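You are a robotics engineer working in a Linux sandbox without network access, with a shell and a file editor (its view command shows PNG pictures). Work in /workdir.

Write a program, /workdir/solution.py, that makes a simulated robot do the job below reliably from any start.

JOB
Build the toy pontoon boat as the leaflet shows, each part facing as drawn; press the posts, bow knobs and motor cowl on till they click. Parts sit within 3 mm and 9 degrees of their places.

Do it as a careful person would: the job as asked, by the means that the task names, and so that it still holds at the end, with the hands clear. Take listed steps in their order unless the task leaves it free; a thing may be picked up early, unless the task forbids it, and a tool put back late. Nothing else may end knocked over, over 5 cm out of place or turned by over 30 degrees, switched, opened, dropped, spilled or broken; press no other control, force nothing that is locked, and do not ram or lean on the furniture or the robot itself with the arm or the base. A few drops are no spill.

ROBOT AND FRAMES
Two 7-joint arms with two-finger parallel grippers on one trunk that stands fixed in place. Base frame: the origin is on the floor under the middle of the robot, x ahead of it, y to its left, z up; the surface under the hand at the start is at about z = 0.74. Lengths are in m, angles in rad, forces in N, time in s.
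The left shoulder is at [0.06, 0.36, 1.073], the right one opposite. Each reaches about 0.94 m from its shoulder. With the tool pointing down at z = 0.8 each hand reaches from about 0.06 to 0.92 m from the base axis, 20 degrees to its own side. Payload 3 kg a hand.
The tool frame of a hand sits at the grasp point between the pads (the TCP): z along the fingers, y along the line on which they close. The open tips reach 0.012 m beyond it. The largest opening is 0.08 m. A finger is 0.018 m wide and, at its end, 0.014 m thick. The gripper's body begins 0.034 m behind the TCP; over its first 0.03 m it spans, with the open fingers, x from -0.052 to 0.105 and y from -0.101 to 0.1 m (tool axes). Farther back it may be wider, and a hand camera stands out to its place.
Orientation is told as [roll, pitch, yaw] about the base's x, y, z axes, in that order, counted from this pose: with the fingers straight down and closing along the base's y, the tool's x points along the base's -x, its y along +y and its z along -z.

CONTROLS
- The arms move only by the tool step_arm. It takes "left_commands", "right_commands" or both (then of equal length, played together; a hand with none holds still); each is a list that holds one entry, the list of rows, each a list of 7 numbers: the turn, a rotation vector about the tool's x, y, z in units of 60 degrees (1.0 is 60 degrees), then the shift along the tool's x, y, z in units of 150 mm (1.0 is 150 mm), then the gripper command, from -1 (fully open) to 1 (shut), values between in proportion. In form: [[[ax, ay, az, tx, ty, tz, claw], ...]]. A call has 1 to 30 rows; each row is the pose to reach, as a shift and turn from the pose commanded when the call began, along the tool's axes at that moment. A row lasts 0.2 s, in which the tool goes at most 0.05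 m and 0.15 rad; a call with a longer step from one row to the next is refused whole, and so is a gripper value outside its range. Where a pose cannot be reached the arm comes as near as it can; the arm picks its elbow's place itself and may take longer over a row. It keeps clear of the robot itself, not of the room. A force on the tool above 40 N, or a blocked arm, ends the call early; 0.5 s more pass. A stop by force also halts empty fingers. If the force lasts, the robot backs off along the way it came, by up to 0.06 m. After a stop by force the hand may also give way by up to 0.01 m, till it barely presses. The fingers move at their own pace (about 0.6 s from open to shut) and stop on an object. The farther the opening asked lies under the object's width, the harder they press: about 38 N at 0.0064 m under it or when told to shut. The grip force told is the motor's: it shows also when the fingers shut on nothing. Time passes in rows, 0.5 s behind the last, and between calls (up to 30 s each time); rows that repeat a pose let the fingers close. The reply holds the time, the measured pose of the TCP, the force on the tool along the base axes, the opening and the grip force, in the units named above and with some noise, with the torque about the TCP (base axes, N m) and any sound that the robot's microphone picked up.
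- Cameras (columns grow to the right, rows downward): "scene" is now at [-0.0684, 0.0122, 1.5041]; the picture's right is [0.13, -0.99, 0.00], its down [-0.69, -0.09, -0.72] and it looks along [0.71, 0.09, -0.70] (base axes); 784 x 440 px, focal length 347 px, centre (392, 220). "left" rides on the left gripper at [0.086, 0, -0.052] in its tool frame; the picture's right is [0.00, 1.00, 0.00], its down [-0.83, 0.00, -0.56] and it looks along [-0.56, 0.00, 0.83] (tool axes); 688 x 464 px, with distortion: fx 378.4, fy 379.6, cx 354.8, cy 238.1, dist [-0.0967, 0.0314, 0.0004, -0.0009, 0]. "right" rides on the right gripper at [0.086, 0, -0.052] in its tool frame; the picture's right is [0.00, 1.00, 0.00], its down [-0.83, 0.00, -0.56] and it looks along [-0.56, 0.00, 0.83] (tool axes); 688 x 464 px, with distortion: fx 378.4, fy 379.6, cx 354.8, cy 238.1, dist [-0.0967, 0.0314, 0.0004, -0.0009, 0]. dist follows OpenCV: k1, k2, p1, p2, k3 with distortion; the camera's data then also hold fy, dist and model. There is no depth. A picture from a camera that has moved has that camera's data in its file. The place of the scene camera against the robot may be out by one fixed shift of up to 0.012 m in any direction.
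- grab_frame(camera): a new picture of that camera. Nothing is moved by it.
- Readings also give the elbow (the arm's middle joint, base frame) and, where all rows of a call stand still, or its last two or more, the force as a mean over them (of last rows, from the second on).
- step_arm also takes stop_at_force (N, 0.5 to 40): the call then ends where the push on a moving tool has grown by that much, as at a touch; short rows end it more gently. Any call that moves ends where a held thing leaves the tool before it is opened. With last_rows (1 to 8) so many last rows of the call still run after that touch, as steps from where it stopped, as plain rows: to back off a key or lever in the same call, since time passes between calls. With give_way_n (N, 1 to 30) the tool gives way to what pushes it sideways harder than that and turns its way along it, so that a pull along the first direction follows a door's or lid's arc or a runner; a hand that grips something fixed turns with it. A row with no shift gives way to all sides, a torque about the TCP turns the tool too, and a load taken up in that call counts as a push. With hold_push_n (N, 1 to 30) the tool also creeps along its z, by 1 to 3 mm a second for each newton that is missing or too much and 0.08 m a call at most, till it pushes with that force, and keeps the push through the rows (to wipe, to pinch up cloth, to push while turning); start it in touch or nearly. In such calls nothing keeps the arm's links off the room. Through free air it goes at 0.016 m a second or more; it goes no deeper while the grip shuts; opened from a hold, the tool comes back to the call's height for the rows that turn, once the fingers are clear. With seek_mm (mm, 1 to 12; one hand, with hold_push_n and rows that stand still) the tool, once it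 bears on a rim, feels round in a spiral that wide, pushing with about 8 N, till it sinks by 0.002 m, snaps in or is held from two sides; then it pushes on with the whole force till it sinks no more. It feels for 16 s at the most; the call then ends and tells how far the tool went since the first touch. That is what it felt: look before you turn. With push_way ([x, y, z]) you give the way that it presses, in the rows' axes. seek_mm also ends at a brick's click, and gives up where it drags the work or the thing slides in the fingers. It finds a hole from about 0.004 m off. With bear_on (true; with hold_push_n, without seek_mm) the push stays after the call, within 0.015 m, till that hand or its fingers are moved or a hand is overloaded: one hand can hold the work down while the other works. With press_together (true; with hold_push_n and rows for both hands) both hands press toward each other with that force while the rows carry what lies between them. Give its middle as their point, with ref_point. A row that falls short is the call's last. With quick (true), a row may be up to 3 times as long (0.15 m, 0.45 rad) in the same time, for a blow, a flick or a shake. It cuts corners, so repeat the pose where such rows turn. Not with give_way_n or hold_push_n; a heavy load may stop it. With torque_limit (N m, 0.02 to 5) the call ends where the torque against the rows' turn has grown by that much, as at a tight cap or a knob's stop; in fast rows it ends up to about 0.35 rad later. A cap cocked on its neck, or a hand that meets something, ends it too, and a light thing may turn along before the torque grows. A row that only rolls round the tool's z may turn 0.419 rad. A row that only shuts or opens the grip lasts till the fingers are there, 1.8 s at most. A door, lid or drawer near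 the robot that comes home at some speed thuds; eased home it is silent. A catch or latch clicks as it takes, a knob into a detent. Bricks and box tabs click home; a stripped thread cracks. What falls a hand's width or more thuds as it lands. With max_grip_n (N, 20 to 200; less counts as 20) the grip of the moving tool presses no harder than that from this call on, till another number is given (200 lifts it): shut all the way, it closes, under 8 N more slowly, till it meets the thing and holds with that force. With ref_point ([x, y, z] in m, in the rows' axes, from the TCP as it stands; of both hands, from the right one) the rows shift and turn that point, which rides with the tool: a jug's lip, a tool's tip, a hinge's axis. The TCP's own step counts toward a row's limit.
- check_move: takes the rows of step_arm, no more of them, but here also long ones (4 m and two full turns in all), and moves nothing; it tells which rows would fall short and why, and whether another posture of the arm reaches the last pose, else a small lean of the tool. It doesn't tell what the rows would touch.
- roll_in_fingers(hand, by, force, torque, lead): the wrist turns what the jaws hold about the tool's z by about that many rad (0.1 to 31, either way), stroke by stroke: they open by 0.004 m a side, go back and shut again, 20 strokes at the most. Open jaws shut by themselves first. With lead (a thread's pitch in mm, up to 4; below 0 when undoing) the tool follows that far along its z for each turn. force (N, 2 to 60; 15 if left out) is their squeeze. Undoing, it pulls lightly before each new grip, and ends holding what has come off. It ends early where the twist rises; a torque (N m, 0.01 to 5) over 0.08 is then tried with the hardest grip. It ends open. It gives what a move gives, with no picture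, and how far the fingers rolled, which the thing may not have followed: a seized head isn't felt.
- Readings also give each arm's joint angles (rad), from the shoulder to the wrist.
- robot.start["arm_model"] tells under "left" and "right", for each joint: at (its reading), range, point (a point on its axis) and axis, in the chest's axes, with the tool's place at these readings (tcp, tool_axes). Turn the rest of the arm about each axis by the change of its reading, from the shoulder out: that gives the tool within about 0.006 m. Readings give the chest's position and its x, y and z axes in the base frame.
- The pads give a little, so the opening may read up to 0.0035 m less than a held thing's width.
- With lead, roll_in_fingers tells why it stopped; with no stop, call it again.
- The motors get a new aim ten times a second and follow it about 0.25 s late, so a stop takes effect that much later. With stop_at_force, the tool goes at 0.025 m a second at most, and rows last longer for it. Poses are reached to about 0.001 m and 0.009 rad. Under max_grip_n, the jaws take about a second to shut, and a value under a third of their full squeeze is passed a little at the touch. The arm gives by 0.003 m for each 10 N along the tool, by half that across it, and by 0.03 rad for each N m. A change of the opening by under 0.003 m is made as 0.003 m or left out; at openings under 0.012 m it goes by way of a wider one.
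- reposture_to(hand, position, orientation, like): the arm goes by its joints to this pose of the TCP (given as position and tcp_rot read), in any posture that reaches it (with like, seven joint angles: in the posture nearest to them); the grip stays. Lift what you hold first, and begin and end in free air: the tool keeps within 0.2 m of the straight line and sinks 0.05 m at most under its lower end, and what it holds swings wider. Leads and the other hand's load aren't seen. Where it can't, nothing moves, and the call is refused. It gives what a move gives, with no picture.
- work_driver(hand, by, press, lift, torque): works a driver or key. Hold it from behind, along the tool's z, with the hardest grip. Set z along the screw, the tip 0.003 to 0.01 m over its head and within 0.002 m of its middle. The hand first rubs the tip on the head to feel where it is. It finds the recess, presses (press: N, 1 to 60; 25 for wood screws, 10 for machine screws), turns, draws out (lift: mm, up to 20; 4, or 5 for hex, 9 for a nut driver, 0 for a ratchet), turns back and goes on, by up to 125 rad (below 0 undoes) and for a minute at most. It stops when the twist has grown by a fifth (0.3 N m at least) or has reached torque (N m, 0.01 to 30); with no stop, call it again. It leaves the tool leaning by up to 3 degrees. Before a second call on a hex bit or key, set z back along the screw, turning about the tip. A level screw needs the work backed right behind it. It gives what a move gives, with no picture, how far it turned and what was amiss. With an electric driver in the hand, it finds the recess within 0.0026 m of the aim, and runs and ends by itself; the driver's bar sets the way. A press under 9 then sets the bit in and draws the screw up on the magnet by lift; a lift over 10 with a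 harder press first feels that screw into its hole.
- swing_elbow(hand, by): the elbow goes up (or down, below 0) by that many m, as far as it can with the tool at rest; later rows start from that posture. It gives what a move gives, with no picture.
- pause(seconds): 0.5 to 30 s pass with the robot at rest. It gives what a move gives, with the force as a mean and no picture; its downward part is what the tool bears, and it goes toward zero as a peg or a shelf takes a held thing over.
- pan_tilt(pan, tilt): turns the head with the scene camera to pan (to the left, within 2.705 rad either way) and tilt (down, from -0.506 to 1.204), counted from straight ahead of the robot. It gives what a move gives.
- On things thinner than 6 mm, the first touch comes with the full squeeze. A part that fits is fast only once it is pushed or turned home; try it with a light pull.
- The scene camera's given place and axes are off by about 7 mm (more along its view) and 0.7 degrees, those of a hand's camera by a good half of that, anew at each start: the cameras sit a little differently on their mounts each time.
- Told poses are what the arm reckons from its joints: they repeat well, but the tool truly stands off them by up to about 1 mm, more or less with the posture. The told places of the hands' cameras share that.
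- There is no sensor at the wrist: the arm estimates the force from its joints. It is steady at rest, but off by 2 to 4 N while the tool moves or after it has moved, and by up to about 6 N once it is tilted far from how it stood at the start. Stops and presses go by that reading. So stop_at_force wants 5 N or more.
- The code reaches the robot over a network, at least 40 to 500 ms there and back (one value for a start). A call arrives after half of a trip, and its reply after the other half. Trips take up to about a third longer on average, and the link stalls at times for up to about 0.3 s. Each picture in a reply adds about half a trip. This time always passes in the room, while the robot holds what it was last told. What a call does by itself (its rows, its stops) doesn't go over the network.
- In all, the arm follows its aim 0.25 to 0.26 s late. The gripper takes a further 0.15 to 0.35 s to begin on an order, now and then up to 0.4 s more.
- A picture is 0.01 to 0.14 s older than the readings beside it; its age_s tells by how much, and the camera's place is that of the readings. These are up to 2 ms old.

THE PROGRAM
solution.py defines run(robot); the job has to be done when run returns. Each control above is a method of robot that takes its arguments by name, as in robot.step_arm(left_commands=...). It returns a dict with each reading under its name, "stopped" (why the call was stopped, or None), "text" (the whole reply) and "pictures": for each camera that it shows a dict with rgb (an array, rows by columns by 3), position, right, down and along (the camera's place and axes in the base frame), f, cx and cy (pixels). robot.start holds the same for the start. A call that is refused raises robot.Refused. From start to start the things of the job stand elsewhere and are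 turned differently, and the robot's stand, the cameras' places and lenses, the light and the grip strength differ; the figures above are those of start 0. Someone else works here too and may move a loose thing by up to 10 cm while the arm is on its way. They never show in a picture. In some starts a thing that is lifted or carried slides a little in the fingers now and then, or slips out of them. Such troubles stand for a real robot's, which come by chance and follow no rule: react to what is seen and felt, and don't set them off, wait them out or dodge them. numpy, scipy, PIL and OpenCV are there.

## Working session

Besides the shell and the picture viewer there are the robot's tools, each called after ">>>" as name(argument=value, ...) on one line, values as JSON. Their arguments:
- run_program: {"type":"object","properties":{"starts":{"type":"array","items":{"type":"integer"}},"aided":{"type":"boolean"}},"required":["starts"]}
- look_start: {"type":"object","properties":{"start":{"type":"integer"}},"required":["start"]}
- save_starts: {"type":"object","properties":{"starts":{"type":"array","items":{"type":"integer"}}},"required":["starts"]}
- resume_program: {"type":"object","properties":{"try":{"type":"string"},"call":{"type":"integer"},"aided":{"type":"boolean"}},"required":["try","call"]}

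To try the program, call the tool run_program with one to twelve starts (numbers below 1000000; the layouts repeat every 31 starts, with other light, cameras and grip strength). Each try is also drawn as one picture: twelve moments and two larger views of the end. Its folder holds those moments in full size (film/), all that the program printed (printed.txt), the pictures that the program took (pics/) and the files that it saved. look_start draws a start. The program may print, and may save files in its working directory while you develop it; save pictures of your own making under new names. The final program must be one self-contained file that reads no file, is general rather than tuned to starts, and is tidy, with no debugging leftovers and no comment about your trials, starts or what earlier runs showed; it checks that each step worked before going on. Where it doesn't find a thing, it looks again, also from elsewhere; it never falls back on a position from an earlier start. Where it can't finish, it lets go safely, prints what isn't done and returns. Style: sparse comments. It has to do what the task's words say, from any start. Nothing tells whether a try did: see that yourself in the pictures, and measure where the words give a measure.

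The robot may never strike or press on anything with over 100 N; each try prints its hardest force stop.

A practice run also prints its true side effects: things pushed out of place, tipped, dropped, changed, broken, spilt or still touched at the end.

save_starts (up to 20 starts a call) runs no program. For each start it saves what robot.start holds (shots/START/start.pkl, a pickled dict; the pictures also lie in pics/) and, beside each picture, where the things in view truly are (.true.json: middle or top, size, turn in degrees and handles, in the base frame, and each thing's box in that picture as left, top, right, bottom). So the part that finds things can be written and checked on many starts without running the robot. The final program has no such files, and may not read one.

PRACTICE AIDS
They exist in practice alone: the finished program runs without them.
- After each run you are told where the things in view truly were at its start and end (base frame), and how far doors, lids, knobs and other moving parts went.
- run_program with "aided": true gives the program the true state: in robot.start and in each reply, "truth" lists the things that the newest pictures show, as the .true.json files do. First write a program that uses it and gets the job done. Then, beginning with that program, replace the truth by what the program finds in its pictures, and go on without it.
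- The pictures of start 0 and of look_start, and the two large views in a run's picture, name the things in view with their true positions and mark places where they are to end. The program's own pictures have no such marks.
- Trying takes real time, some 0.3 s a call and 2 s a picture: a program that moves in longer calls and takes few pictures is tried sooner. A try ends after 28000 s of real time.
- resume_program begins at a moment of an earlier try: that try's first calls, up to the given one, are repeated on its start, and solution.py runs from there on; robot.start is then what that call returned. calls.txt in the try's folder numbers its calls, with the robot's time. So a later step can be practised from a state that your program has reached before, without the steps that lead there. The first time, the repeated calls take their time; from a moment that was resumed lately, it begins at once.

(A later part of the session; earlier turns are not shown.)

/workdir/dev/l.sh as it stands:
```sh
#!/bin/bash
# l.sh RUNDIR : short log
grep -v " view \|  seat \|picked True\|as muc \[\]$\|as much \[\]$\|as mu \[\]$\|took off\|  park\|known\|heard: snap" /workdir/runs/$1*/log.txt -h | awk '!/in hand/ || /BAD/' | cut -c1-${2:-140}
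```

>>> run_program(starts=[76,79,64,68,70,72,77,80,81,39,41,42])

```text
start 76: the program ran to its end; ended at 1385 s after 735 calls; force stops 0; side effects: none; picture: runs/037_start76/film.png
truly, at the start (base frame, m): boat hull middle [0.795, 0.165, 0.768], turned -82.0 degrees; middle plank middle [0.679, 0.401, 0.749], turned 6.0 degrees; red edged plank middle [0.744, 0.612, 0.749], turned -8.0 degrees; green edged plank middle [0.719, 0.481, 0.749], turned 0.0 degrees; toy bench middle [0.642, -0.083, 0.757], turned -79.0 degrees; toy bench middle [0.768, -0.131, 0.757], turned -83.0 degrees; toy bench middle [0.862, -0.097, 0.757], turned -89.0 degrees; helm console middle [0.928, -0.176, 0.763], turned -89.0 degrees; helm chair middle [0.798, -0.246, 0.761], turned -63.0 degrees; toy table middle [0.556, -0.157, 0.756], turned -88.0 degrees; toy cooler middle [0.75, -0.307, 0.752], turned -110.0 degrees; toy outboard middle [0.827, -0.196, 0.768], turned -84.0 degrees; boat canopy middle [0.611, 0.264, 0.75], turned -5.0 degrees; motor cowl middle [0.587, -0.247, 0.752], turned -66.0 degrees; red bow knob middle [0.548, -0.083, 0.748], turned -116.0 degrees; green bow knob middle [0.68, -0.222, 0.748], turned -55.0 degrees
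truly, at the end (base frame, m): boat hull middle [0.689, 0.264, 0.768], turned 0.0 degrees; middle plank middle [0.697, 0.264, 0.787], turned 0.0 degrees; red edged plank middle [0.698, 0.314, 0.787], turned 0.0 degrees; green edged plank middle [0.697, 0.214, 0.787], turned 0.0 degrees; toy bench middle [0.638, 0.316, 0.804], turned 0.0 degrees; toy bench middle [0.756, 0.315, 0.804], turned -1.0 degrees; toy bench middle [0.756, 0.211, 0.804], turned 180.0 degrees; helm console middle [0.662, 0.216, 0.81], turned -1.0 degrees; helm chair middle [0.619, 0.216, 0.808], turned 0.0 degrees; toy table middle [0.755, 0.264, 0.803], turned -88.0 degrees; toy cooler middle [0.617, 0.264, 0.799], turned -1.0 degrees; toy outboard middle [0.534, 0.266, 0.78], turned 0.0 degrees; boat canopy middle [0.637, 0.264, 0.873], turned 180.0 degrees; motor cowl middle [0.534, 0.266, 0.811], turned -67.0 degrees; red bow knob middle [0.811, 0.321, 0.796], turned -111.0 degrees; green bow knob middle [0.81, 0.205, 0.796], turned 123.0 degrees

start 79: the program ran to its end; ended at 1361 s after 733 calls; force stops 0; side effects: none; picture: runs/037_start79/film.png
truly, at the start (base frame, m): boat hull middle [0.783, 0.138, 0.768], turned -93.0 degrees; middle plank middle [0.768, 0.384, 0.749], turned 4.0 degrees; red edged plank middle [0.716, 0.609, 0.749], turned -5.0 degrees; green edged plank middle [0.725, 0.498, 0.749], turned -2.0 degrees; toy bench middle [0.644, -0.127, 0.757], turned -90.0 degrees; toy bench middle [0.752, -0.13, 0.757], turned -120.0 degrees; toy bench middle [0.834, -0.122, 0.757], turned -98.0 degrees; helm console middle [0.813, -0.201, 0.763], turned -109.0 degrees; helm chair middle [0.69, -0.115, 0.761], turned -88.0 degrees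; toy table middle [0.678, -0.209, 0.756], turned -110.0 degrees; toy cooler middle [0.788, -0.284, 0.752], turned -112.0 degrees; toy outboard middle [0.62, -0.226, 0.768], turned -59.0 degrees; boat canopy middle [0.598, 0.236, 0.75], turned 3.0 degrees; motor cowl middle [0.649, -0.287, 0.752], turned -63.0 degrees; red bow knob middle [0.587, -0.137, 0.748], turned -96.0 degrees; green bow knob middle [0.55, -0.169, 0.748], turned -76.0 degrees
truly, at the end (base frame, m): boat hull middle [0.667, 0.184, 0.768], turned -40.0 degrees; middle plank middle [0.674, 0.179, 0.787], turned -40.0 degrees; red edged plank middle [0.705, 0.217, 0.787], turned -40.0 degrees; green edged plank middle [0.641, 0.141, 0.787], turned -40.0 degrees; toy bench middle [0.751, 0.182, 0.804], turned -40.0 degrees; toy bench middle [0.685, 0.102, 0.804], turned 140.0 degrees; helm console middle [0.615, 0.165, 0.81], turned -40.0 degrees; helm chair middle [0.582, 0.193, 0.808], turned -40.0 degrees; toy table middle [0.718, 0.141, 0.803], turned 32.0 degrees; toy outboard middle [0.548, 0.283, 0.78], turned -40.0 degrees; boat canopy middle [0.627, 0.217, 0.873], turned -40.0 degrees; motor cowl middle [0.548, 0.283, 0.811], turned 61.0 degrees; red bow knob middle [0.797, 0.151, 0.796], turned -151.0 degrees; green bow knob middle [0.723, 0.062, 0.796], turned -135.0 degrees; canopy post middle [0.549, 0.206, 0.829], turned -160.0 degrees; canopy post middle [0.623, 0.295, 0.829], turned -130.0 degrees

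start 64: the program ran to its end; ended at 1602 s after 844 calls; force stops 0; side effects: none; picture: runs/037_start64/film.png
truly, at the start (base frame, m): boat hull middle [0.803, 0.179, 0.768], turned -86.0 degrees; middle plank middle [0.746, 0.408, 0.749], turned -5.0 degrees; red edged plank middle [0.757, 0.625, 0.749], turned 16.0 degrees; green edged plank middle [0.658, 0.496, 0.749], turned -3.0 degrees; toy bench middle [0.675, -0.064, 0.757], turned -58.0 degrees; toy bench middle [0.638, 0.024, 0.757], turned -100.0 degrees; toy bench middle [0.756, -0.117, 0.757], turned -102.0 degrees; helm console middle [0.849, -0.106, 0.763], turned -78.0 degrees; helm chair middle [0.648, -0.137, 0.761], turned -92.0 degrees; toy table middle [0.746, -0.233, 0.756], turned -67.0 degrees; toy cooler middle [0.867, -0.285, 0.752], turned -93.0 degrees; toy outboard middle [0.765, -0.298, 0.768], turned -69.0 degrees; boat canopy middle [0.626, 0.238, 0.75], turned 2.0 degrees; motor cowl middle [0.671, -0.269, 0.752], turned -117.0 degrees; red bow knob middle [0.579, -0.111, 0.748], turned -62.0 degrees; green bow knob middle [0.547, -0.151, 0.748], turned -114.0 degrees
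truly, at the end (base frame, m): boat hull middle [0.679, 0.212, 0.768], turned -35.0 degrees; middle plank middle [0.685, 0.207, 0.787], turned -35.0 degrees; red edged plank middle [0.714, 0.248, 0.787], turned -35.0 degrees; green edged plank middle [0.657, 0.167, 0.787], turned -35.0 degrees; toy bench middle [0.762, 0.216, 0.804], turned -35.0 degrees; toy bench middle [0.667, 0.284, 0.804], turned -35.0 degrees; toy bench middle [0.703, 0.132, 0.804], turned 145.0 degrees; helm console middle [0.628, 0.189, 0.81], turned -35.0 degrees; helm chair middle [0.593, 0.214, 0.808], turned -35.0 degrees; toy table middle [0.732, 0.174, 0.803], turned 78.0 degrees; toy cooler middle [0.619, 0.253, 0.799], turned 145.0 degrees; toy outboard middle [0.552, 0.301, 0.78], turned -35.0 degrees; boat canopy middle [0.637, 0.242, 0.873], turned -35.0 degrees; motor cowl middle [0.552, 0.301, 0.811], turned 18.0 degrees; red bow knob middle [0.811, 0.19, 0.796], turned 63.0 degrees; green bow knob middle [0.745, 0.095, 0.796], turned -176.0 degrees

start 68: the program ran to its end; ended at 1356 s after 716 calls; force stops 0; side effects: none; picture: runs/037_start68/film.png
truly, at the start (base frame, m): boat hull middle [0.832, 0.169, 0.768], turned -85.0 degrees; middle plank middle [0.698, 0.403, 0.749], turned -1.0 degrees; red edged plank middle [0.792, 0.619, 0.749], turned -24.0 degrees; green edged plank middle [0.764, 0.488, 0.749], turned -3.0 degrees; toy bench middle [0.679, -0.089, 0.757], turned -94.0 degrees; toy bench middle [0.756, -0.075, 0.757], turned -92.0 degrees; toy bench middle [0.862, -0.059, 0.757], turned -102.0 degrees; helm console middle [0.866, -0.212, 0.763], turned -115.0 degrees; helm chair middle [0.761, -0.215, 0.761], turned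 -105.0 degrees; toy table middle [0.669, -0.238, 0.756], turned -67.0 degrees; toy cooler middle [0.807, -0.234, 0.752], turned -97.0 degrees; toy outboard middle [0.749, -0.302, 0.768], turned -88.0 degrees; boat canopy middle [0.62, 0.273, 0.75], turned -11.0 degrees; motor cowl middle [0.556, -0.259, 0.752], turned -84.0 degrees; red bow knob middle [0.718, -0.206, 0.748], turned -121.0 degrees; green bow knob middle [0.675, -0.184, 0.748], turned -102.0 degrees
truly, at the end (base frame, m): boat hull middle [0.694, 0.251, 0.768], turned -10.0 degrees; middle plank middle [0.702, 0.25, 0.787], turned -10.0 degrees; red edged plank middle [0.711, 0.299, 0.787], turned -10.0 degrees; green edged plank middle [0.693, 0.2, 0.787], turned -10.0 degrees; toy bench middle [0.652, 0.311, 0.804], turned -11.0 degrees; toy bench middle [0.768, 0.291, 0.804], turned -10.0 degrees; toy bench middle [0.75, 0.189, 0.804], turned 170.0 degrees; helm console middle [0.658, 0.208, 0.81], turned -10.0 degrees; helm chair middle [0.615, 0.216, 0.808], turned -10.0 degrees; toy table middle [0.759, 0.24, 0.803], turned 102.0 degrees; toy cooler middle [0.623, 0.263, 0.799], turned 170.0 degrees; toy outboard middle [0.541, 0.278, 0.78], turned -10.0 degrees; boat canopy middle [0.643, 0.26, 0.873], turned -10.0 degrees; motor cowl middle [0.541, 0.278, 0.811], turned -96.0 degrees; red bow knob middle [0.824, 0.287, 0.796], turned 79.0 degrees; green bow knob middle [0.803, 0.173, 0.796], turned -94.0 degrees

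start 70: the program ran to its end; ended at 1382 s after 772 calls; force stops 0; side effects: none; picture: runs/037_start70/film.png
truly, at the start (base frame, m): boat hull middle [0.793, 0.173, 0.768], turned -96.0 degrees; middle plank middle [0.71, 0.409, 0.749], turned -1.0 degrees; red edged plank middle [0.73, 0.611, 0.749], turned 12.0 degrees; green edged plank middle [0.727, 0.482, 0.749], turned -1.0 degrees; toy bench middle [0.679, -0.059, 0.757], turned -89.0 degrees; toy bench middle [0.762, -0.065, 0.757], turned -94.0 degrees; toy bench middle [0.859, -0.101, 0.757], turned -114.0 degrees; helm console middle [0.793, -0.142, 0.763], turned -100.0 degrees; helm chair middle [0.843, -0.225, 0.761], turned -105.0 degrees; toy table middle [0.672, -0.186, 0.756], turned -102.0 degrees; toy cooler middle [0.919, -0.247, 0.752], turned -84.0 degrees; toy outboard middle [0.772, -0.243, 0.768], turned -107.0 degrees; boat canopy middle [0.609, 0.225, 0.75], turned 7.0 degrees; motor cowl middle [0.691, -0.261, 0.752], turned -67.0 degrees; red bow knob middle [0.546, -0.124, 0.748], turned -61.0 degrees; green bow knob middle [0.622, -0.075, 0.748], turned -118.0 degrees
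truly, at the end (base frame, m): boat hull middle [0.698, 0.246, 0.768], turned -10.0 degrees; middle plank middle [0.707, 0.245, 0.787], turned -10.0 degrees; red edged plank middle [0.715, 0.294, 0.787], turned -10.0 degrees; green edged plank middle [0.697, 0.195, 0.787], turned -10.0 degrees; toy bench middle [0.657, 0.306, 0.804], turned -9.0 degrees; toy bench middle [0.773, 0.286, 0.804], turned -10.0 degrees; toy bench middle [0.754, 0.183, 0.804], turned 170.0 degrees; helm console middle [0.662, 0.203, 0.81], turned -10.0 degrees; helm chair middle [0.62, 0.21, 0.808], turned -10.0 degrees; toy table middle [0.764, 0.235, 0.803], turned -118.0 degrees; toy cooler middle [0.628, 0.258, 0.799], turned -10.0 degrees; toy outboard middle [0.545, 0.272, 0.78], turned -10.0 degrees; boat canopy middle [0.647, 0.254, 0.873], turned 170.0 degrees; motor cowl middle [0.545, 0.272, 0.811], turned 104.0 degrees; red bow knob middle [0.828, 0.282, 0.796], turned -75.0 degrees; green bow knob middle [0.808, 0.168, 0.796], turned 170.0 degrees

start 72: the program ran to its end; ended at 1477 s after 776 calls; force stops 0; side effects: none; picture: runs/037_start72/film.png
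truly, at the start (base frame, m): boat hull middle [0.779, 0.176, 0.768], turned -91.0 degrees; middle plank middle [0.713, 0.401, 0.749], turned 6.0 degrees; red edged plank middle [0.667, 0.586, 0.749], turned -8.0 degrees; green edged plank middle [0.779, 0.486, 0.749], turned 3.0 degrees; toy bench middle [0.688, -0.093, 0.757], turned -97.0 degrees; toy bench middle [0.775, -0.077, 0.757], turned -79.0 degrees; toy bench middle [0.848, -0.103, 0.757], turned -62.0 degrees; helm console middle [0.782, -0.142, 0.763], turned -97.0 degrees; helm chair middle [0.787, -0.196, 0.761], turned -125.0 degrees; toy table middle [0.639, -0.204, 0.756], turned -100.0 degrees; toy cooler middle [0.885, -0.212, 0.752], turned -117.0 degrees; toy outboard middle [0.777, -0.251, 0.768], turned -89.0 degrees; boat canopy middle [0.603, 0.261, 0.75], turned -1.0 degrees; motor cowl middle [0.581, -0.251, 0.752], turned -110.0 degrees; red bow knob middle [0.637, -0.119, 0.748], turned -92.0 degrees; green bow knob middle [0.661, -0.261, 0.748], turned -87.0 degrees
truly, at the end (base frame, m): boat hull middle [0.696, 0.232, 0.768], turned -10.0 degrees; middle plank middle [0.705, 0.23, 0.787], turned -10.0 degrees; red edged plank middle [0.713, 0.279, 0.787], turned -10.0 degrees; green edged plank middle [0.696, 0.181, 0.787], turned -10.0 degrees; toy bench middle [0.655, 0.292, 0.804], turned -10.0 degrees; toy bench middle [0.753, 0.168, 0.804], turned 170.0 degrees; toy bench middle [0.77, 0.271, 0.804], turned -10.0 degrees; helm console middle [0.661, 0.189, 0.81], turned -10.0 degrees; helm chair middle [0.619, 0.197, 0.808], turned -10.0 degrees; toy table middle [0.762, 0.22, 0.803], turned 41.0 degrees; toy cooler middle [0.626, 0.245, 0.799], turned -10.0 degrees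; toy outboard middle [0.544, 0.26, 0.78], turned -10.0 degrees; boat canopy middle [0.646, 0.241, 0.873], turned 170.0 degrees; motor cowl middle [0.544, 0.26, 0.811], turned -118.0 degrees; red bow knob middle [0.826, 0.267, 0.796], turned 100.0 degrees; green bow knob middle [0.805, 0.153, 0.796], turned 97.0 degrees

start 77: the program ran to its end; ended at 1421 s after 698 calls; force stops 0; side effects: none; picture: runs/037_start77/film.png
truly, at the start (base frame, m): boat hull middle [0.825, 0.184, 0.768], turned -95.0 degrees; middle plank middle [0.715, 0.426, 0.749], turned -4.0 degrees; red edged plank middle [0.725, 0.622, 0.749], turned 8.0 degrees; green edged plank middle [0.675, 0.502, 0.749], turned 1.0 degrees; toy bench middle [0.645, -0.101, 0.757], turned -90.0 degrees; toy bench middle [0.756, -0.089, 0.757], turned -77.0 degrees; toy bench middle [0.859, -0.117, 0.757], turned -122.0 degrees; helm console middle [0.828, -0.206, 0.763], turned -84.0 degrees; helm chair middle [0.759, -0.174, 0.761], turned -73.0 degrees; toy table middle [0.647, -0.19, 0.756], turned -62.0 degrees; toy cooler middle [0.845, -0.259, 0.752], turned -112.0 degrees; toy outboard middle [0.747, -0.262, 0.768], turned -77.0 degrees; boat canopy middle [0.621, 0.272, 0.75], turned 1.0 degrees; motor cowl middle [0.635, -0.298, 0.752], turned -85.0 degrees; red bow knob middle [0.539, -0.066, 0.748], turned -91.0 degrees; green bow knob middle [0.702, -0.095, 0.748], turned -69.0 degrees
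truly, at the end (base frame, m): boat hull middle [0.695, 0.281, 0.768], turned -5.0 degrees; middle plank middle [0.703, 0.281, 0.787], turned -5.0 degrees; red edged plank middle [0.708, 0.33, 0.787], turned -5.0 degrees; green edged plank middle [0.699, 0.23, 0.787], turned -5.0 degrees; toy bench middle [0.648, 0.338, 0.804], turned -5.0 degrees; toy bench middle [0.766, 0.326, 0.804], turned -5.0 degrees; toy bench middle [0.756, 0.223, 0.804], turned 175.0 degrees; helm console middle [0.663, 0.235, 0.81], turned -5.0 degrees; helm chair middle [0.62, 0.239, 0.808], turned -6.0 degrees; toy table middle [0.761, 0.276, 0.803], turned -66.0 degrees; toy cooler middle [0.624, 0.288, 0.799], turned 174.0 degrees; toy outboard middle [0.541, 0.295, 0.78], turned -5.0 degrees; boat canopy middle [0.643, 0.286, 0.873], turned -5.0 degrees; motor cowl middle [0.541, 0.295, 0.811], turned 91.0 degrees; red bow knob middle [0.821, 0.328, 0.796], turned -106.0 degrees; green bow knob middle [0.811, 0.212, 0.796], turned -43.0 degrees

start 80: the program ran to its end; ended at 1395 s after 806 calls; force stops 0; side effects: none; picture: runs/037_start80/film.png
truly, at the start (base frame, m): boat hull middle [0.826, 0.142, 0.768], turned -103.0 degrees; middle plank middle [0.714, 0.384, 0.749], turned 6.0 degrees; red edged plank middle [0.77, 0.615, 0.749], turned -19.0 degrees; green edged plank middle [0.761, 0.488, 0.749], turned 8.0 degrees; toy bench middle [0.678, -0.044, 0.757], turned -100.0 degrees; toy bench middle [0.75, -0.128, 0.757], turned -92.0 degrees; toy bench middle [0.892, -0.093, 0.757], turned -88.0 degrees; helm console middle [0.829, -0.136, 0.763], turned -84.0 degrees; helm chair middle [0.679, -0.139, 0.761], turned -111.0 degrees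; toy table middle [0.646, -0.192, 0.756], turned -75.0 degrees; toy cooler middle [0.935, -0.239, 0.752], turned -76.0 degrees; toy outboard middle [0.757, -0.318, 0.768], turned -78.0 degrees; boat canopy middle [0.604, 0.246, 0.75], turned -5.0 degrees; motor cowl middle [0.686, -0.262, 0.752], turned -75.0 degrees; red bow knob middle [0.63, -0.106, 0.748], turned -120.0 degrees; green bow knob middle [0.572, -0.169, 0.748], turned -105.0 degrees
truly, at the end (base frame, m): boat hull middle [0.686, 0.252, 0.768], turned 0.0 degrees; middle plank middle [0.694, 0.252, 0.787], turned 0.0 degrees; red edged plank middle [0.694, 0.302, 0.787], turned 0.0 degrees; green edged plank middle [0.694, 0.202, 0.787], turned 0.0 degrees; toy bench middle [0.635, 0.304, 0.804], turned 0.0 degrees; toy bench middle [0.752, 0.304, 0.804], turned 0.0 degrees; toy bench middle [0.752, 0.2, 0.804], turned 180.0 degrees; helm console middle [0.658, 0.204, 0.81], turned 0.0 degrees; helm chair middle [0.615, 0.204, 0.808], turned 0.0 degrees; toy cooler middle [0.614, 0.252, 0.799], turned -180.0 degrees; toy outboard middle [0.531, 0.252, 0.78], turned 0.0 degrees; boat canopy middle [0.635, 0.252, 0.873], turned -180.0 degrees; motor cowl middle [0.531, 0.252, 0.811], turned 107.0 degrees; canopy post middle [0.581, 0.194, 0.829], turned -150.0 degrees; canopy post middle [0.581, 0.31, 0.829], turned -150.0 degrees; canopy post middle [0.687, 0.194, 0.829], turned -151.0 degrees

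start 81: the program ran to its end; ended at 1524 s after 786 calls; force stops 0; side effects: none; picture: runs/037_start81/film.png
truly, at the start (base frame, m): boat hull middle [0.81, 0.178, 0.768], turned -85.0 degrees; middle plank middle [0.68, 0.414, 0.749], turned 0.0 degrees; red edged plank middle [0.764, 0.583, 0.749], turned -1.0 degrees; green edged plank middle [0.74, 0.495, 0.749], turned -1.0 degrees; toy bench middle [0.66, -0.118, 0.757], turned -120.0 degrees; toy bench middle [0.768, -0.048, 0.757], turned -76.0 degrees; toy bench middle [0.878, -0.088, 0.757], turned -76.0 degrees; helm console middle [0.855, -0.203, 0.763], turned -93.0 degrees; helm chair middle [0.807, -0.202, 0.761], turned -100.0 degrees; toy table middle [0.655, -0.218, 0.756], turned -99.0 degrees; toy cooler middle [0.858, -0.281, 0.752], turned -90.0 degrees; toy outboard middle [0.784, -0.278, 0.768], turned -75.0 degrees; boat canopy middle [0.626, 0.242, 0.75], turned 7.0 degrees; motor cowl middle [0.708, -0.323, 0.752], turned -89.0 degrees; red bow knob middle [0.544, -0.089, 0.748], turned -67.0 degrees; green bow knob middle [0.574, -0.22, 0.748], turned -115.0 degrees
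truly, at the end (base frame, m): boat hull middle [0.699, 0.258, 0.768], turned -10.0 degrees; middle plank middle [0.707, 0.257, 0.787], turned -10.0 degrees; red edged plank middle [0.716, 0.306, 0.787], turned -10.0 degrees; green edged plank middle [0.698, 0.208, 0.787], turned -10.0 degrees; toy bench middle [0.658, 0.319, 0.804], turned -10.0 degrees; toy bench middle [0.755, 0.196, 0.804], turned 171.0 degrees; toy bench middle [0.773, 0.298, 0.804], turned -10.0 degrees; helm console middle [0.664, 0.215, 0.81], turned -10.0 degrees; helm chair middle [0.621, 0.223, 0.808], turned -10.0 degrees; toy table middle [0.765, 0.248, 0.803], turned -109.0 degrees; toy cooler middle [0.629, 0.271, 0.799], turned -10.0 degrees; toy outboard middle [0.547, 0.285, 0.78], turned -10.0 degrees; boat canopy middle [0.648, 0.268, 0.873], turned -10.0 degrees; motor cowl middle [0.547, 0.285, 0.811], turned 80.0 degrees; red bow knob middle [0.829, 0.294, 0.796], turned -79.0 degrees; green bow knob middle [0.809, 0.18, 0.796], turned -120.0 degrees

start 39: the program ran to its end; ended at 1611 s after 745 calls; force stops 0; side effects: none; picture: runs/037_start39/film.png
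truly, at the start (base frame, m): boat hull middle [0.793, 0.173, 0.768], turned -96.0 degrees; middle plank middle [0.71, 0.409, 0.749], turned -1.0 degrees; red edged plank middle [0.73, 0.611, 0.749], turned 12.0 degrees; green edged plank middle [0.727, 0.482, 0.749], turned -1.0 degrees; toy bench middle [0.679, -0.059, 0.757], turned -89.0 degrees; toy bench middle [0.762, -0.065, 0.757], turned -94.0 degrees; toy bench middle [0.859, -0.101, 0.757], turned -114.0 degrees; helm console middle [0.793, -0.142, 0.763], turned -100.0 degrees; helm chair middle [0.843, -0.225, 0.761], turned -105.0 degrees; toy table middle [0.672, -0.186, 0.756], turned -102.0 degrees; toy cooler middle [0.919, -0.247, 0.752], turned -84.0 degrees; toy outboard middle [0.772, -0.243, 0.768], turned -107.0 degrees; boat canopy middle [0.609, 0.225, 0.75], turned 7.0 degrees; motor cowl middle [0.691, -0.261, 0.752], turned -67.0 degrees; red bow knob middle [0.546, -0.124, 0.748], turned -61.0 degrees; green bow knob middle [0.622, -0.075, 0.748], turned -118.0 degrees
truly, at the end (base frame, m): boat hull middle [0.701, 0.253, 0.768], turned -10.0 degrees; middle plank middle [0.709, 0.251, 0.787], turned -10.0 degrees; red edged plank middle [0.717, 0.301, 0.787], turned -10.0 degrees; green edged plank middle [0.7, 0.202, 0.787], turned -10.0 degrees; toy bench middle [0.659, 0.313, 0.804], turned -10.0 degrees; toy bench middle [0.774, 0.292, 0.804], turned -11.0 degrees; toy bench middle [0.757, 0.19, 0.804], turned 170.0 degrees; helm console middle [0.666, 0.211, 0.81], turned -10.0 degrees; helm chair middle [0.623, 0.218, 0.808], turned -10.0 degrees; toy table middle [0.766, 0.241, 0.803], turned -112.0 degrees; toy cooler middle [0.631, 0.265, 0.799], turned -9.0 degrees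; toy outboard middle [0.548, 0.28, 0.78], turned -10.0 degrees; boat canopy middle [0.649, 0.263, 0.873], turned -10.0 degrees; motor cowl middle [0.548, 0.28, 0.811], turned 96.0 degrees; red bow knob middle [0.83, 0.289, 0.796], turned -76.0 degrees; green bow knob middle [0.81, 0.175, 0.796], turned 78.0 degrees

start 41: the program ran to its end; ended at 1587 s after 762 calls; force stops 0; side effects: none; picture: runs/037_start41/film.png
truly, at the start (base frame, m): boat hull middle [0.779, 0.175, 0.768], turned -91.0 degrees; middle plank middle [0.713, 0.4, 0.749], turned 6.0 degrees; red edged plank middle [0.667, 0.585, 0.749], turned -8.0 degrees; green edged plank middle [0.78, 0.485, 0.749], turned 3.0 degrees; toy bench middle [0.688, -0.094, 0.757], turned -97.0 degrees; toy bench middle [0.775, -0.078, 0.757], turned -79.0 degrees; toy bench middle [0.848, -0.104, 0.757], turned -62.0 degrees; helm console middle [0.782, -0.143, 0.763], turned -97.0 degrees; helm chair middle [0.787, -0.196, 0.761], turned -125.0 degrees; toy table middle [0.639, -0.204, 0.756], turned -100.0 degrees; toy cooler middle [0.885, -0.212, 0.752], turned -117.0 degrees; toy outboard middle [0.777, -0.251, 0.768], turned -89.0 degrees; boat canopy middle [0.603, 0.261, 0.75], turned -1.0 degrees; motor cowl middle [0.581, -0.251, 0.752], turned -110.0 degrees; red bow knob middle [0.637, -0.12, 0.748], turned -92.0 degrees; green bow knob middle [0.661, -0.262, 0.748], turned -87.0 degrees
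truly, at the end (base frame, m): boat hull middle [0.697, 0.232, 0.768], turned -10.0 degrees; middle plank middle [0.705, 0.231, 0.787], turned -10.0 degrees; red edged plank middle [0.714, 0.28, 0.787], turned -10.0 degrees; green edged plank middle [0.696, 0.182, 0.787], turned -10.0 degrees; toy bench middle [0.656, 0.292, 0.804], turned -10.0 degrees; toy bench middle [0.772, 0.271, 0.804], turned -10.0 degrees; toy bench middle [0.752, 0.169, 0.804], turned 170.0 degrees; helm console middle [0.661, 0.19, 0.81], turned -10.0 degrees; helm chair middle [0.618, 0.198, 0.808], turned -10.0 degrees; toy table middle [0.762, 0.221, 0.803], turned -108.0 degrees; toy cooler middle [0.627, 0.245, 0.799], turned -10.0 degrees; toy outboard middle [0.544, 0.26, 0.78], turned -10.0 degrees; boat canopy middle [0.646, 0.241, 0.873], turned 170.0 degrees; motor cowl middle [0.544, 0.26, 0.811], turned -131.0 degrees; red bow knob middle [0.827, 0.268, 0.796], turned -81.0 degrees; green bow knob middle [0.806, 0.154, 0.796], turned 77.0 degrees

start 42: the program ran to its end; ended at 1341 s after 767 calls; force stops 0; side effects: none; picture: runs/037_start42/film.png
truly, at the start (base frame, m): boat hull middle [0.799, 0.136, 0.768], turned -96.0 degrees; middle plank middle [0.756, 0.371, 0.749], turned -3.0 degrees; red edged plank middle [0.669, 0.576, 0.749], turned 2.0 degrees; green edged plank middle [0.725, 0.494, 0.749], turned -2.0 degrees; toy bench middle [0.642, -0.129, 0.757], turned -89.0 degrees; toy bench middle [0.712, -0.126, 0.757], turned -98.0 degrees; toy bench middle [0.845, -0.121, 0.757], turned -75.0 degrees; helm console middle [0.837, -0.201, 0.763], turned -72.0 degrees; helm chair middle [0.782, -0.199, 0.761], turned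 -112.0 degrees; toy table middle [0.649, -0.224, 0.756], turned -69.0 degrees; toy cooler middle [0.889, -0.218, 0.752], turned -101.0 degrees; toy outboard middle [0.754, -0.308, 0.768], turned -98.0 degrees; boat canopy middle [0.625, 0.245, 0.75], turned -3.0 degrees; motor cowl middle [0.707, -0.251, 0.752], turned -65.0 degrees; red bow knob middle [0.668, -0.05, 0.748], turned -105.0 degrees; green bow knob middle [0.591, -0.135, 0.748], turned -67.0 degrees
truly, at the end (base frame, m): boat hull middle [0.696, 0.226, 0.768], turned -11.0 degrees; middle plank middle [0.704, 0.224, 0.787], turned -11.0 degrees; red edged plank middle [0.714, 0.273, 0.787], turned -11.0 degrees; green edged plank middle [0.695, 0.175, 0.787], turned -11.0 degrees; toy bench middle [0.771, 0.264, 0.804], turned -11.0 degrees; toy bench middle [0.655, 0.286, 0.804], turned -11.0 degrees; toy bench middle [0.751, 0.163, 0.804], turned 169.0 degrees; helm console middle [0.66, 0.184, 0.81], turned -11.0 degrees; helm chair middle [0.618, 0.192, 0.808], turned -11.0 degrees; toy table middle [0.761, 0.213, 0.803], turned -79.0 degrees; toy cooler middle [0.626, 0.238, 0.799], turned -11.0 degrees; toy outboard middle [0.545, 0.254, 0.78], turned -11.0 degrees; boat canopy middle [0.646, 0.235, 0.873], turned -11.0 degrees; motor cowl middle [0.545, 0.254, 0.811], turned 112.0 degrees; green bow knob middle [0.805, 0.146, 0.796], turned 58.0 degrees; canopy post middle [0.583, 0.188, 0.829], turned -161.0 degrees
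```

```bash
cd /workdir && for d in runs/037_*; do echo -n "$(basename $d | cut -c10-):$(grep -c 'heard: snap' $d/log.txt) "; done; echo; grep -v " view " runs/037_start64/log.txt | sed -n '/^\[456\]/,/^\[530\]/p' | grep -v "step_arm\|seat" | cut -c1-140 | head -40; dev/l.sh 037_start81 170 | sed -n '/post has slipped/,+14p'
```

```text
39:7 41:7 42:7 64:7 68:7 70:7 72:7 76:7 77:7 79:7 80:7 81:7 
[456]    rummaged 102 4 helm console True [710. -30. 763.] [0. 0. 1.] 0.87/0.89 0.87/0.55 0.87/0.93
[456] pick helm console left at [711. -29. 740.] yaw 40 cost 0.11 lean 0 open 48 grip [ 0.  0. 25.] to [630. 193. 786.] -35  
[468]    took off by [ 0.32  0.   -0.06] z 739.5
[469]    picked True w 31.9 [ 1.  -0.2 -0.3]
[471]    in hand moved [-0.08  0.12  0.63] [ 0.1  -0.2  -0.31] sh0.81 c0.75 p0.54 e0.84 f0.58
[473]    in hand moved [-0.06  0.04  0.03] [-0.    0.01  0.06] sh0.81 c0.73 p0.48 e0.81 f0.70
[475]    in hand moved [ 0.02 -1.51 -0.  ] [ 0.05 -0.03 -0.  ] sh0.81 c0.71 p0.49 e0.69 f0.35
[478]    push 10 N to 8.4 False
[480]    in hand moved [ 0.06  1.37 -0.05] [-0.   -0.03  0.08] sh0.81 c0.74 p0.49 e0.86 f0.74
[482]    in hand moved [-0.   -1.72  0.01] [ 0.06 -0.05  0.08] sh0.81 c0.68 p0.48 e0.68 f0.33
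[486]    push 10 N to 8.8 False
[488]    in hand moved [ 0.08  1.69 -0.09] [-0.02 -0.    0.08] sh0.80 c0.75 p0.50 e0.85 f0.75
[490]    in hand moved [-0.01 -1.44  0.04] [ 0.09 -0.02 -0.1 ] sh0.81 c0.71 p0.44 e0.68 f0.28
[493]    push 10 N to 8.9 False
[495]    in hand moved [ 0.11  1.46 -0.14] [-0.02 -0.06  0.13] sh0.80 c0.76 p0.49 e0.85 f0.76
[497]    in hand moved [ 0.04 -1.31  0.  ] [ 0.04 -0.04  0.11] sh0.80 c0.71 p0.45 e0.69 f0.40
[501]    push 10 N to 8.2 False
[503]    in hand moved [ 0.1   1.28 -0.13] [-0.03 -0.07 -0.  ] sh0.79 c0.74 p0.46 e0.86 f0.77
[505]    in hand moved [-0.06 -1.57  0.07] [ 0.06 -0.1  -0.14] sh0.80 c0.67 p0.48 e0.69 f0.44
[509]    push 10 N to 8.7 False
[511]    in hand moved [ 0.14  1.59 -0.12] [-0.02 -0.07  0.07] sh0.80 c0.74 p0.44 e0.86 f0.79
[513]    in hand moved [ 3.15 -0.04 -7.45] [  0.05 -20.76  -0.15] sh0.70 c0.66 p0.41 e0.94 f0.47
[515]    in hand moved [ 0.02  0.03 -0.17] [-0.15 -0.11  0.34] sh0.70 c0.81 p0.58 e0.93 f0.26
[519]    push 10 N to 18.8 False
[519] TROUBLE the helm console doesn't go onto its pins
[522]    push 7 N to -37.9 False
[525] STEP 9 helm console
[525] HUNT helm console
[532]    rummaged 121 4 helm console True [701. -20. 763.] [0. 0. 1.] 0.85/0.82 0.87/0.54 0.87/0.89
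[532] pick helm console left at [703. -20. 740.] yaw 0 cost 0.11 lean 0 open 48 grip [ 0.  0. 25.] to [630. 191. 787.] -35  
[543]    took off by [0.14 0.   0.57] z 738.9
[544]    picked True w 31.9 [ 0.1 -0.4 -1.1]
[546]    in hand moved [ 0.07 -0.01  0.08] [-0.14  0.46  0.01] sh0.65 c0.96 p0.93 e0.97 f0.96
[548]    in hand moved [-0.04 -0.04  0.06] [-0.11  0.21  0.2 ] sh0.65 c0.97 p0.95 e0.97 f0.87
[553]    push 10 N to 0.3 False
[557]    check True [0.09 0.26 0.4 ] [-0.18 -0.02 -0.23] sh1.00 c0.86 p0.72 e0.97 f0.96
[557] STEP 10 outboard
[557] pick outboard right at [ 764. -299.  740.] yaw -69 cost 0.60 lean 0 open 46 grip [ 0.  0. 43.] to [710. -40. 740.] 0  
[558]    park left [-0.16 -0.1  -0.34  2.29 -0.04  0.94 -0.47]
[558]    parked [-0.16 -0.1  -0.34  2.29 -0.04  0.94 -0.47] [0.5  0.6  1.03]
[726] TROUBLE the post has slipped out
[727] STEP 17 post
[727] HUNT post
[734]    rummaged 144 4 post True [581.  55. 782.] [0. 0. 1.] 0.97/0.96 0.93/0.96 0.89/0.96
[734] pick post left at [581.  55. 740.] yaw 6 cost 0.02 lean 0 open 29 grip [ 0.  0. 65.] to [710. 314. 787.] -10  
[756]    push 10 N to 1.2 False
[757]    push 26 N to -0.0 True
[760] STEP 18 canopy
[760] pick canopy left at [650. 735. 740.] yaw 90 cost 0.00 lean 0 open 40 grip [ 0.  0. 20.] to [649. 266. 862.] -10  
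[781]    push 10 N to -0.7 False
[785]    check True [ 0.28  0.42 -0.44] [ 0.05  0.03 -0.16] sh0.95 c0.96 p0.86 e0.92 f0.80
```

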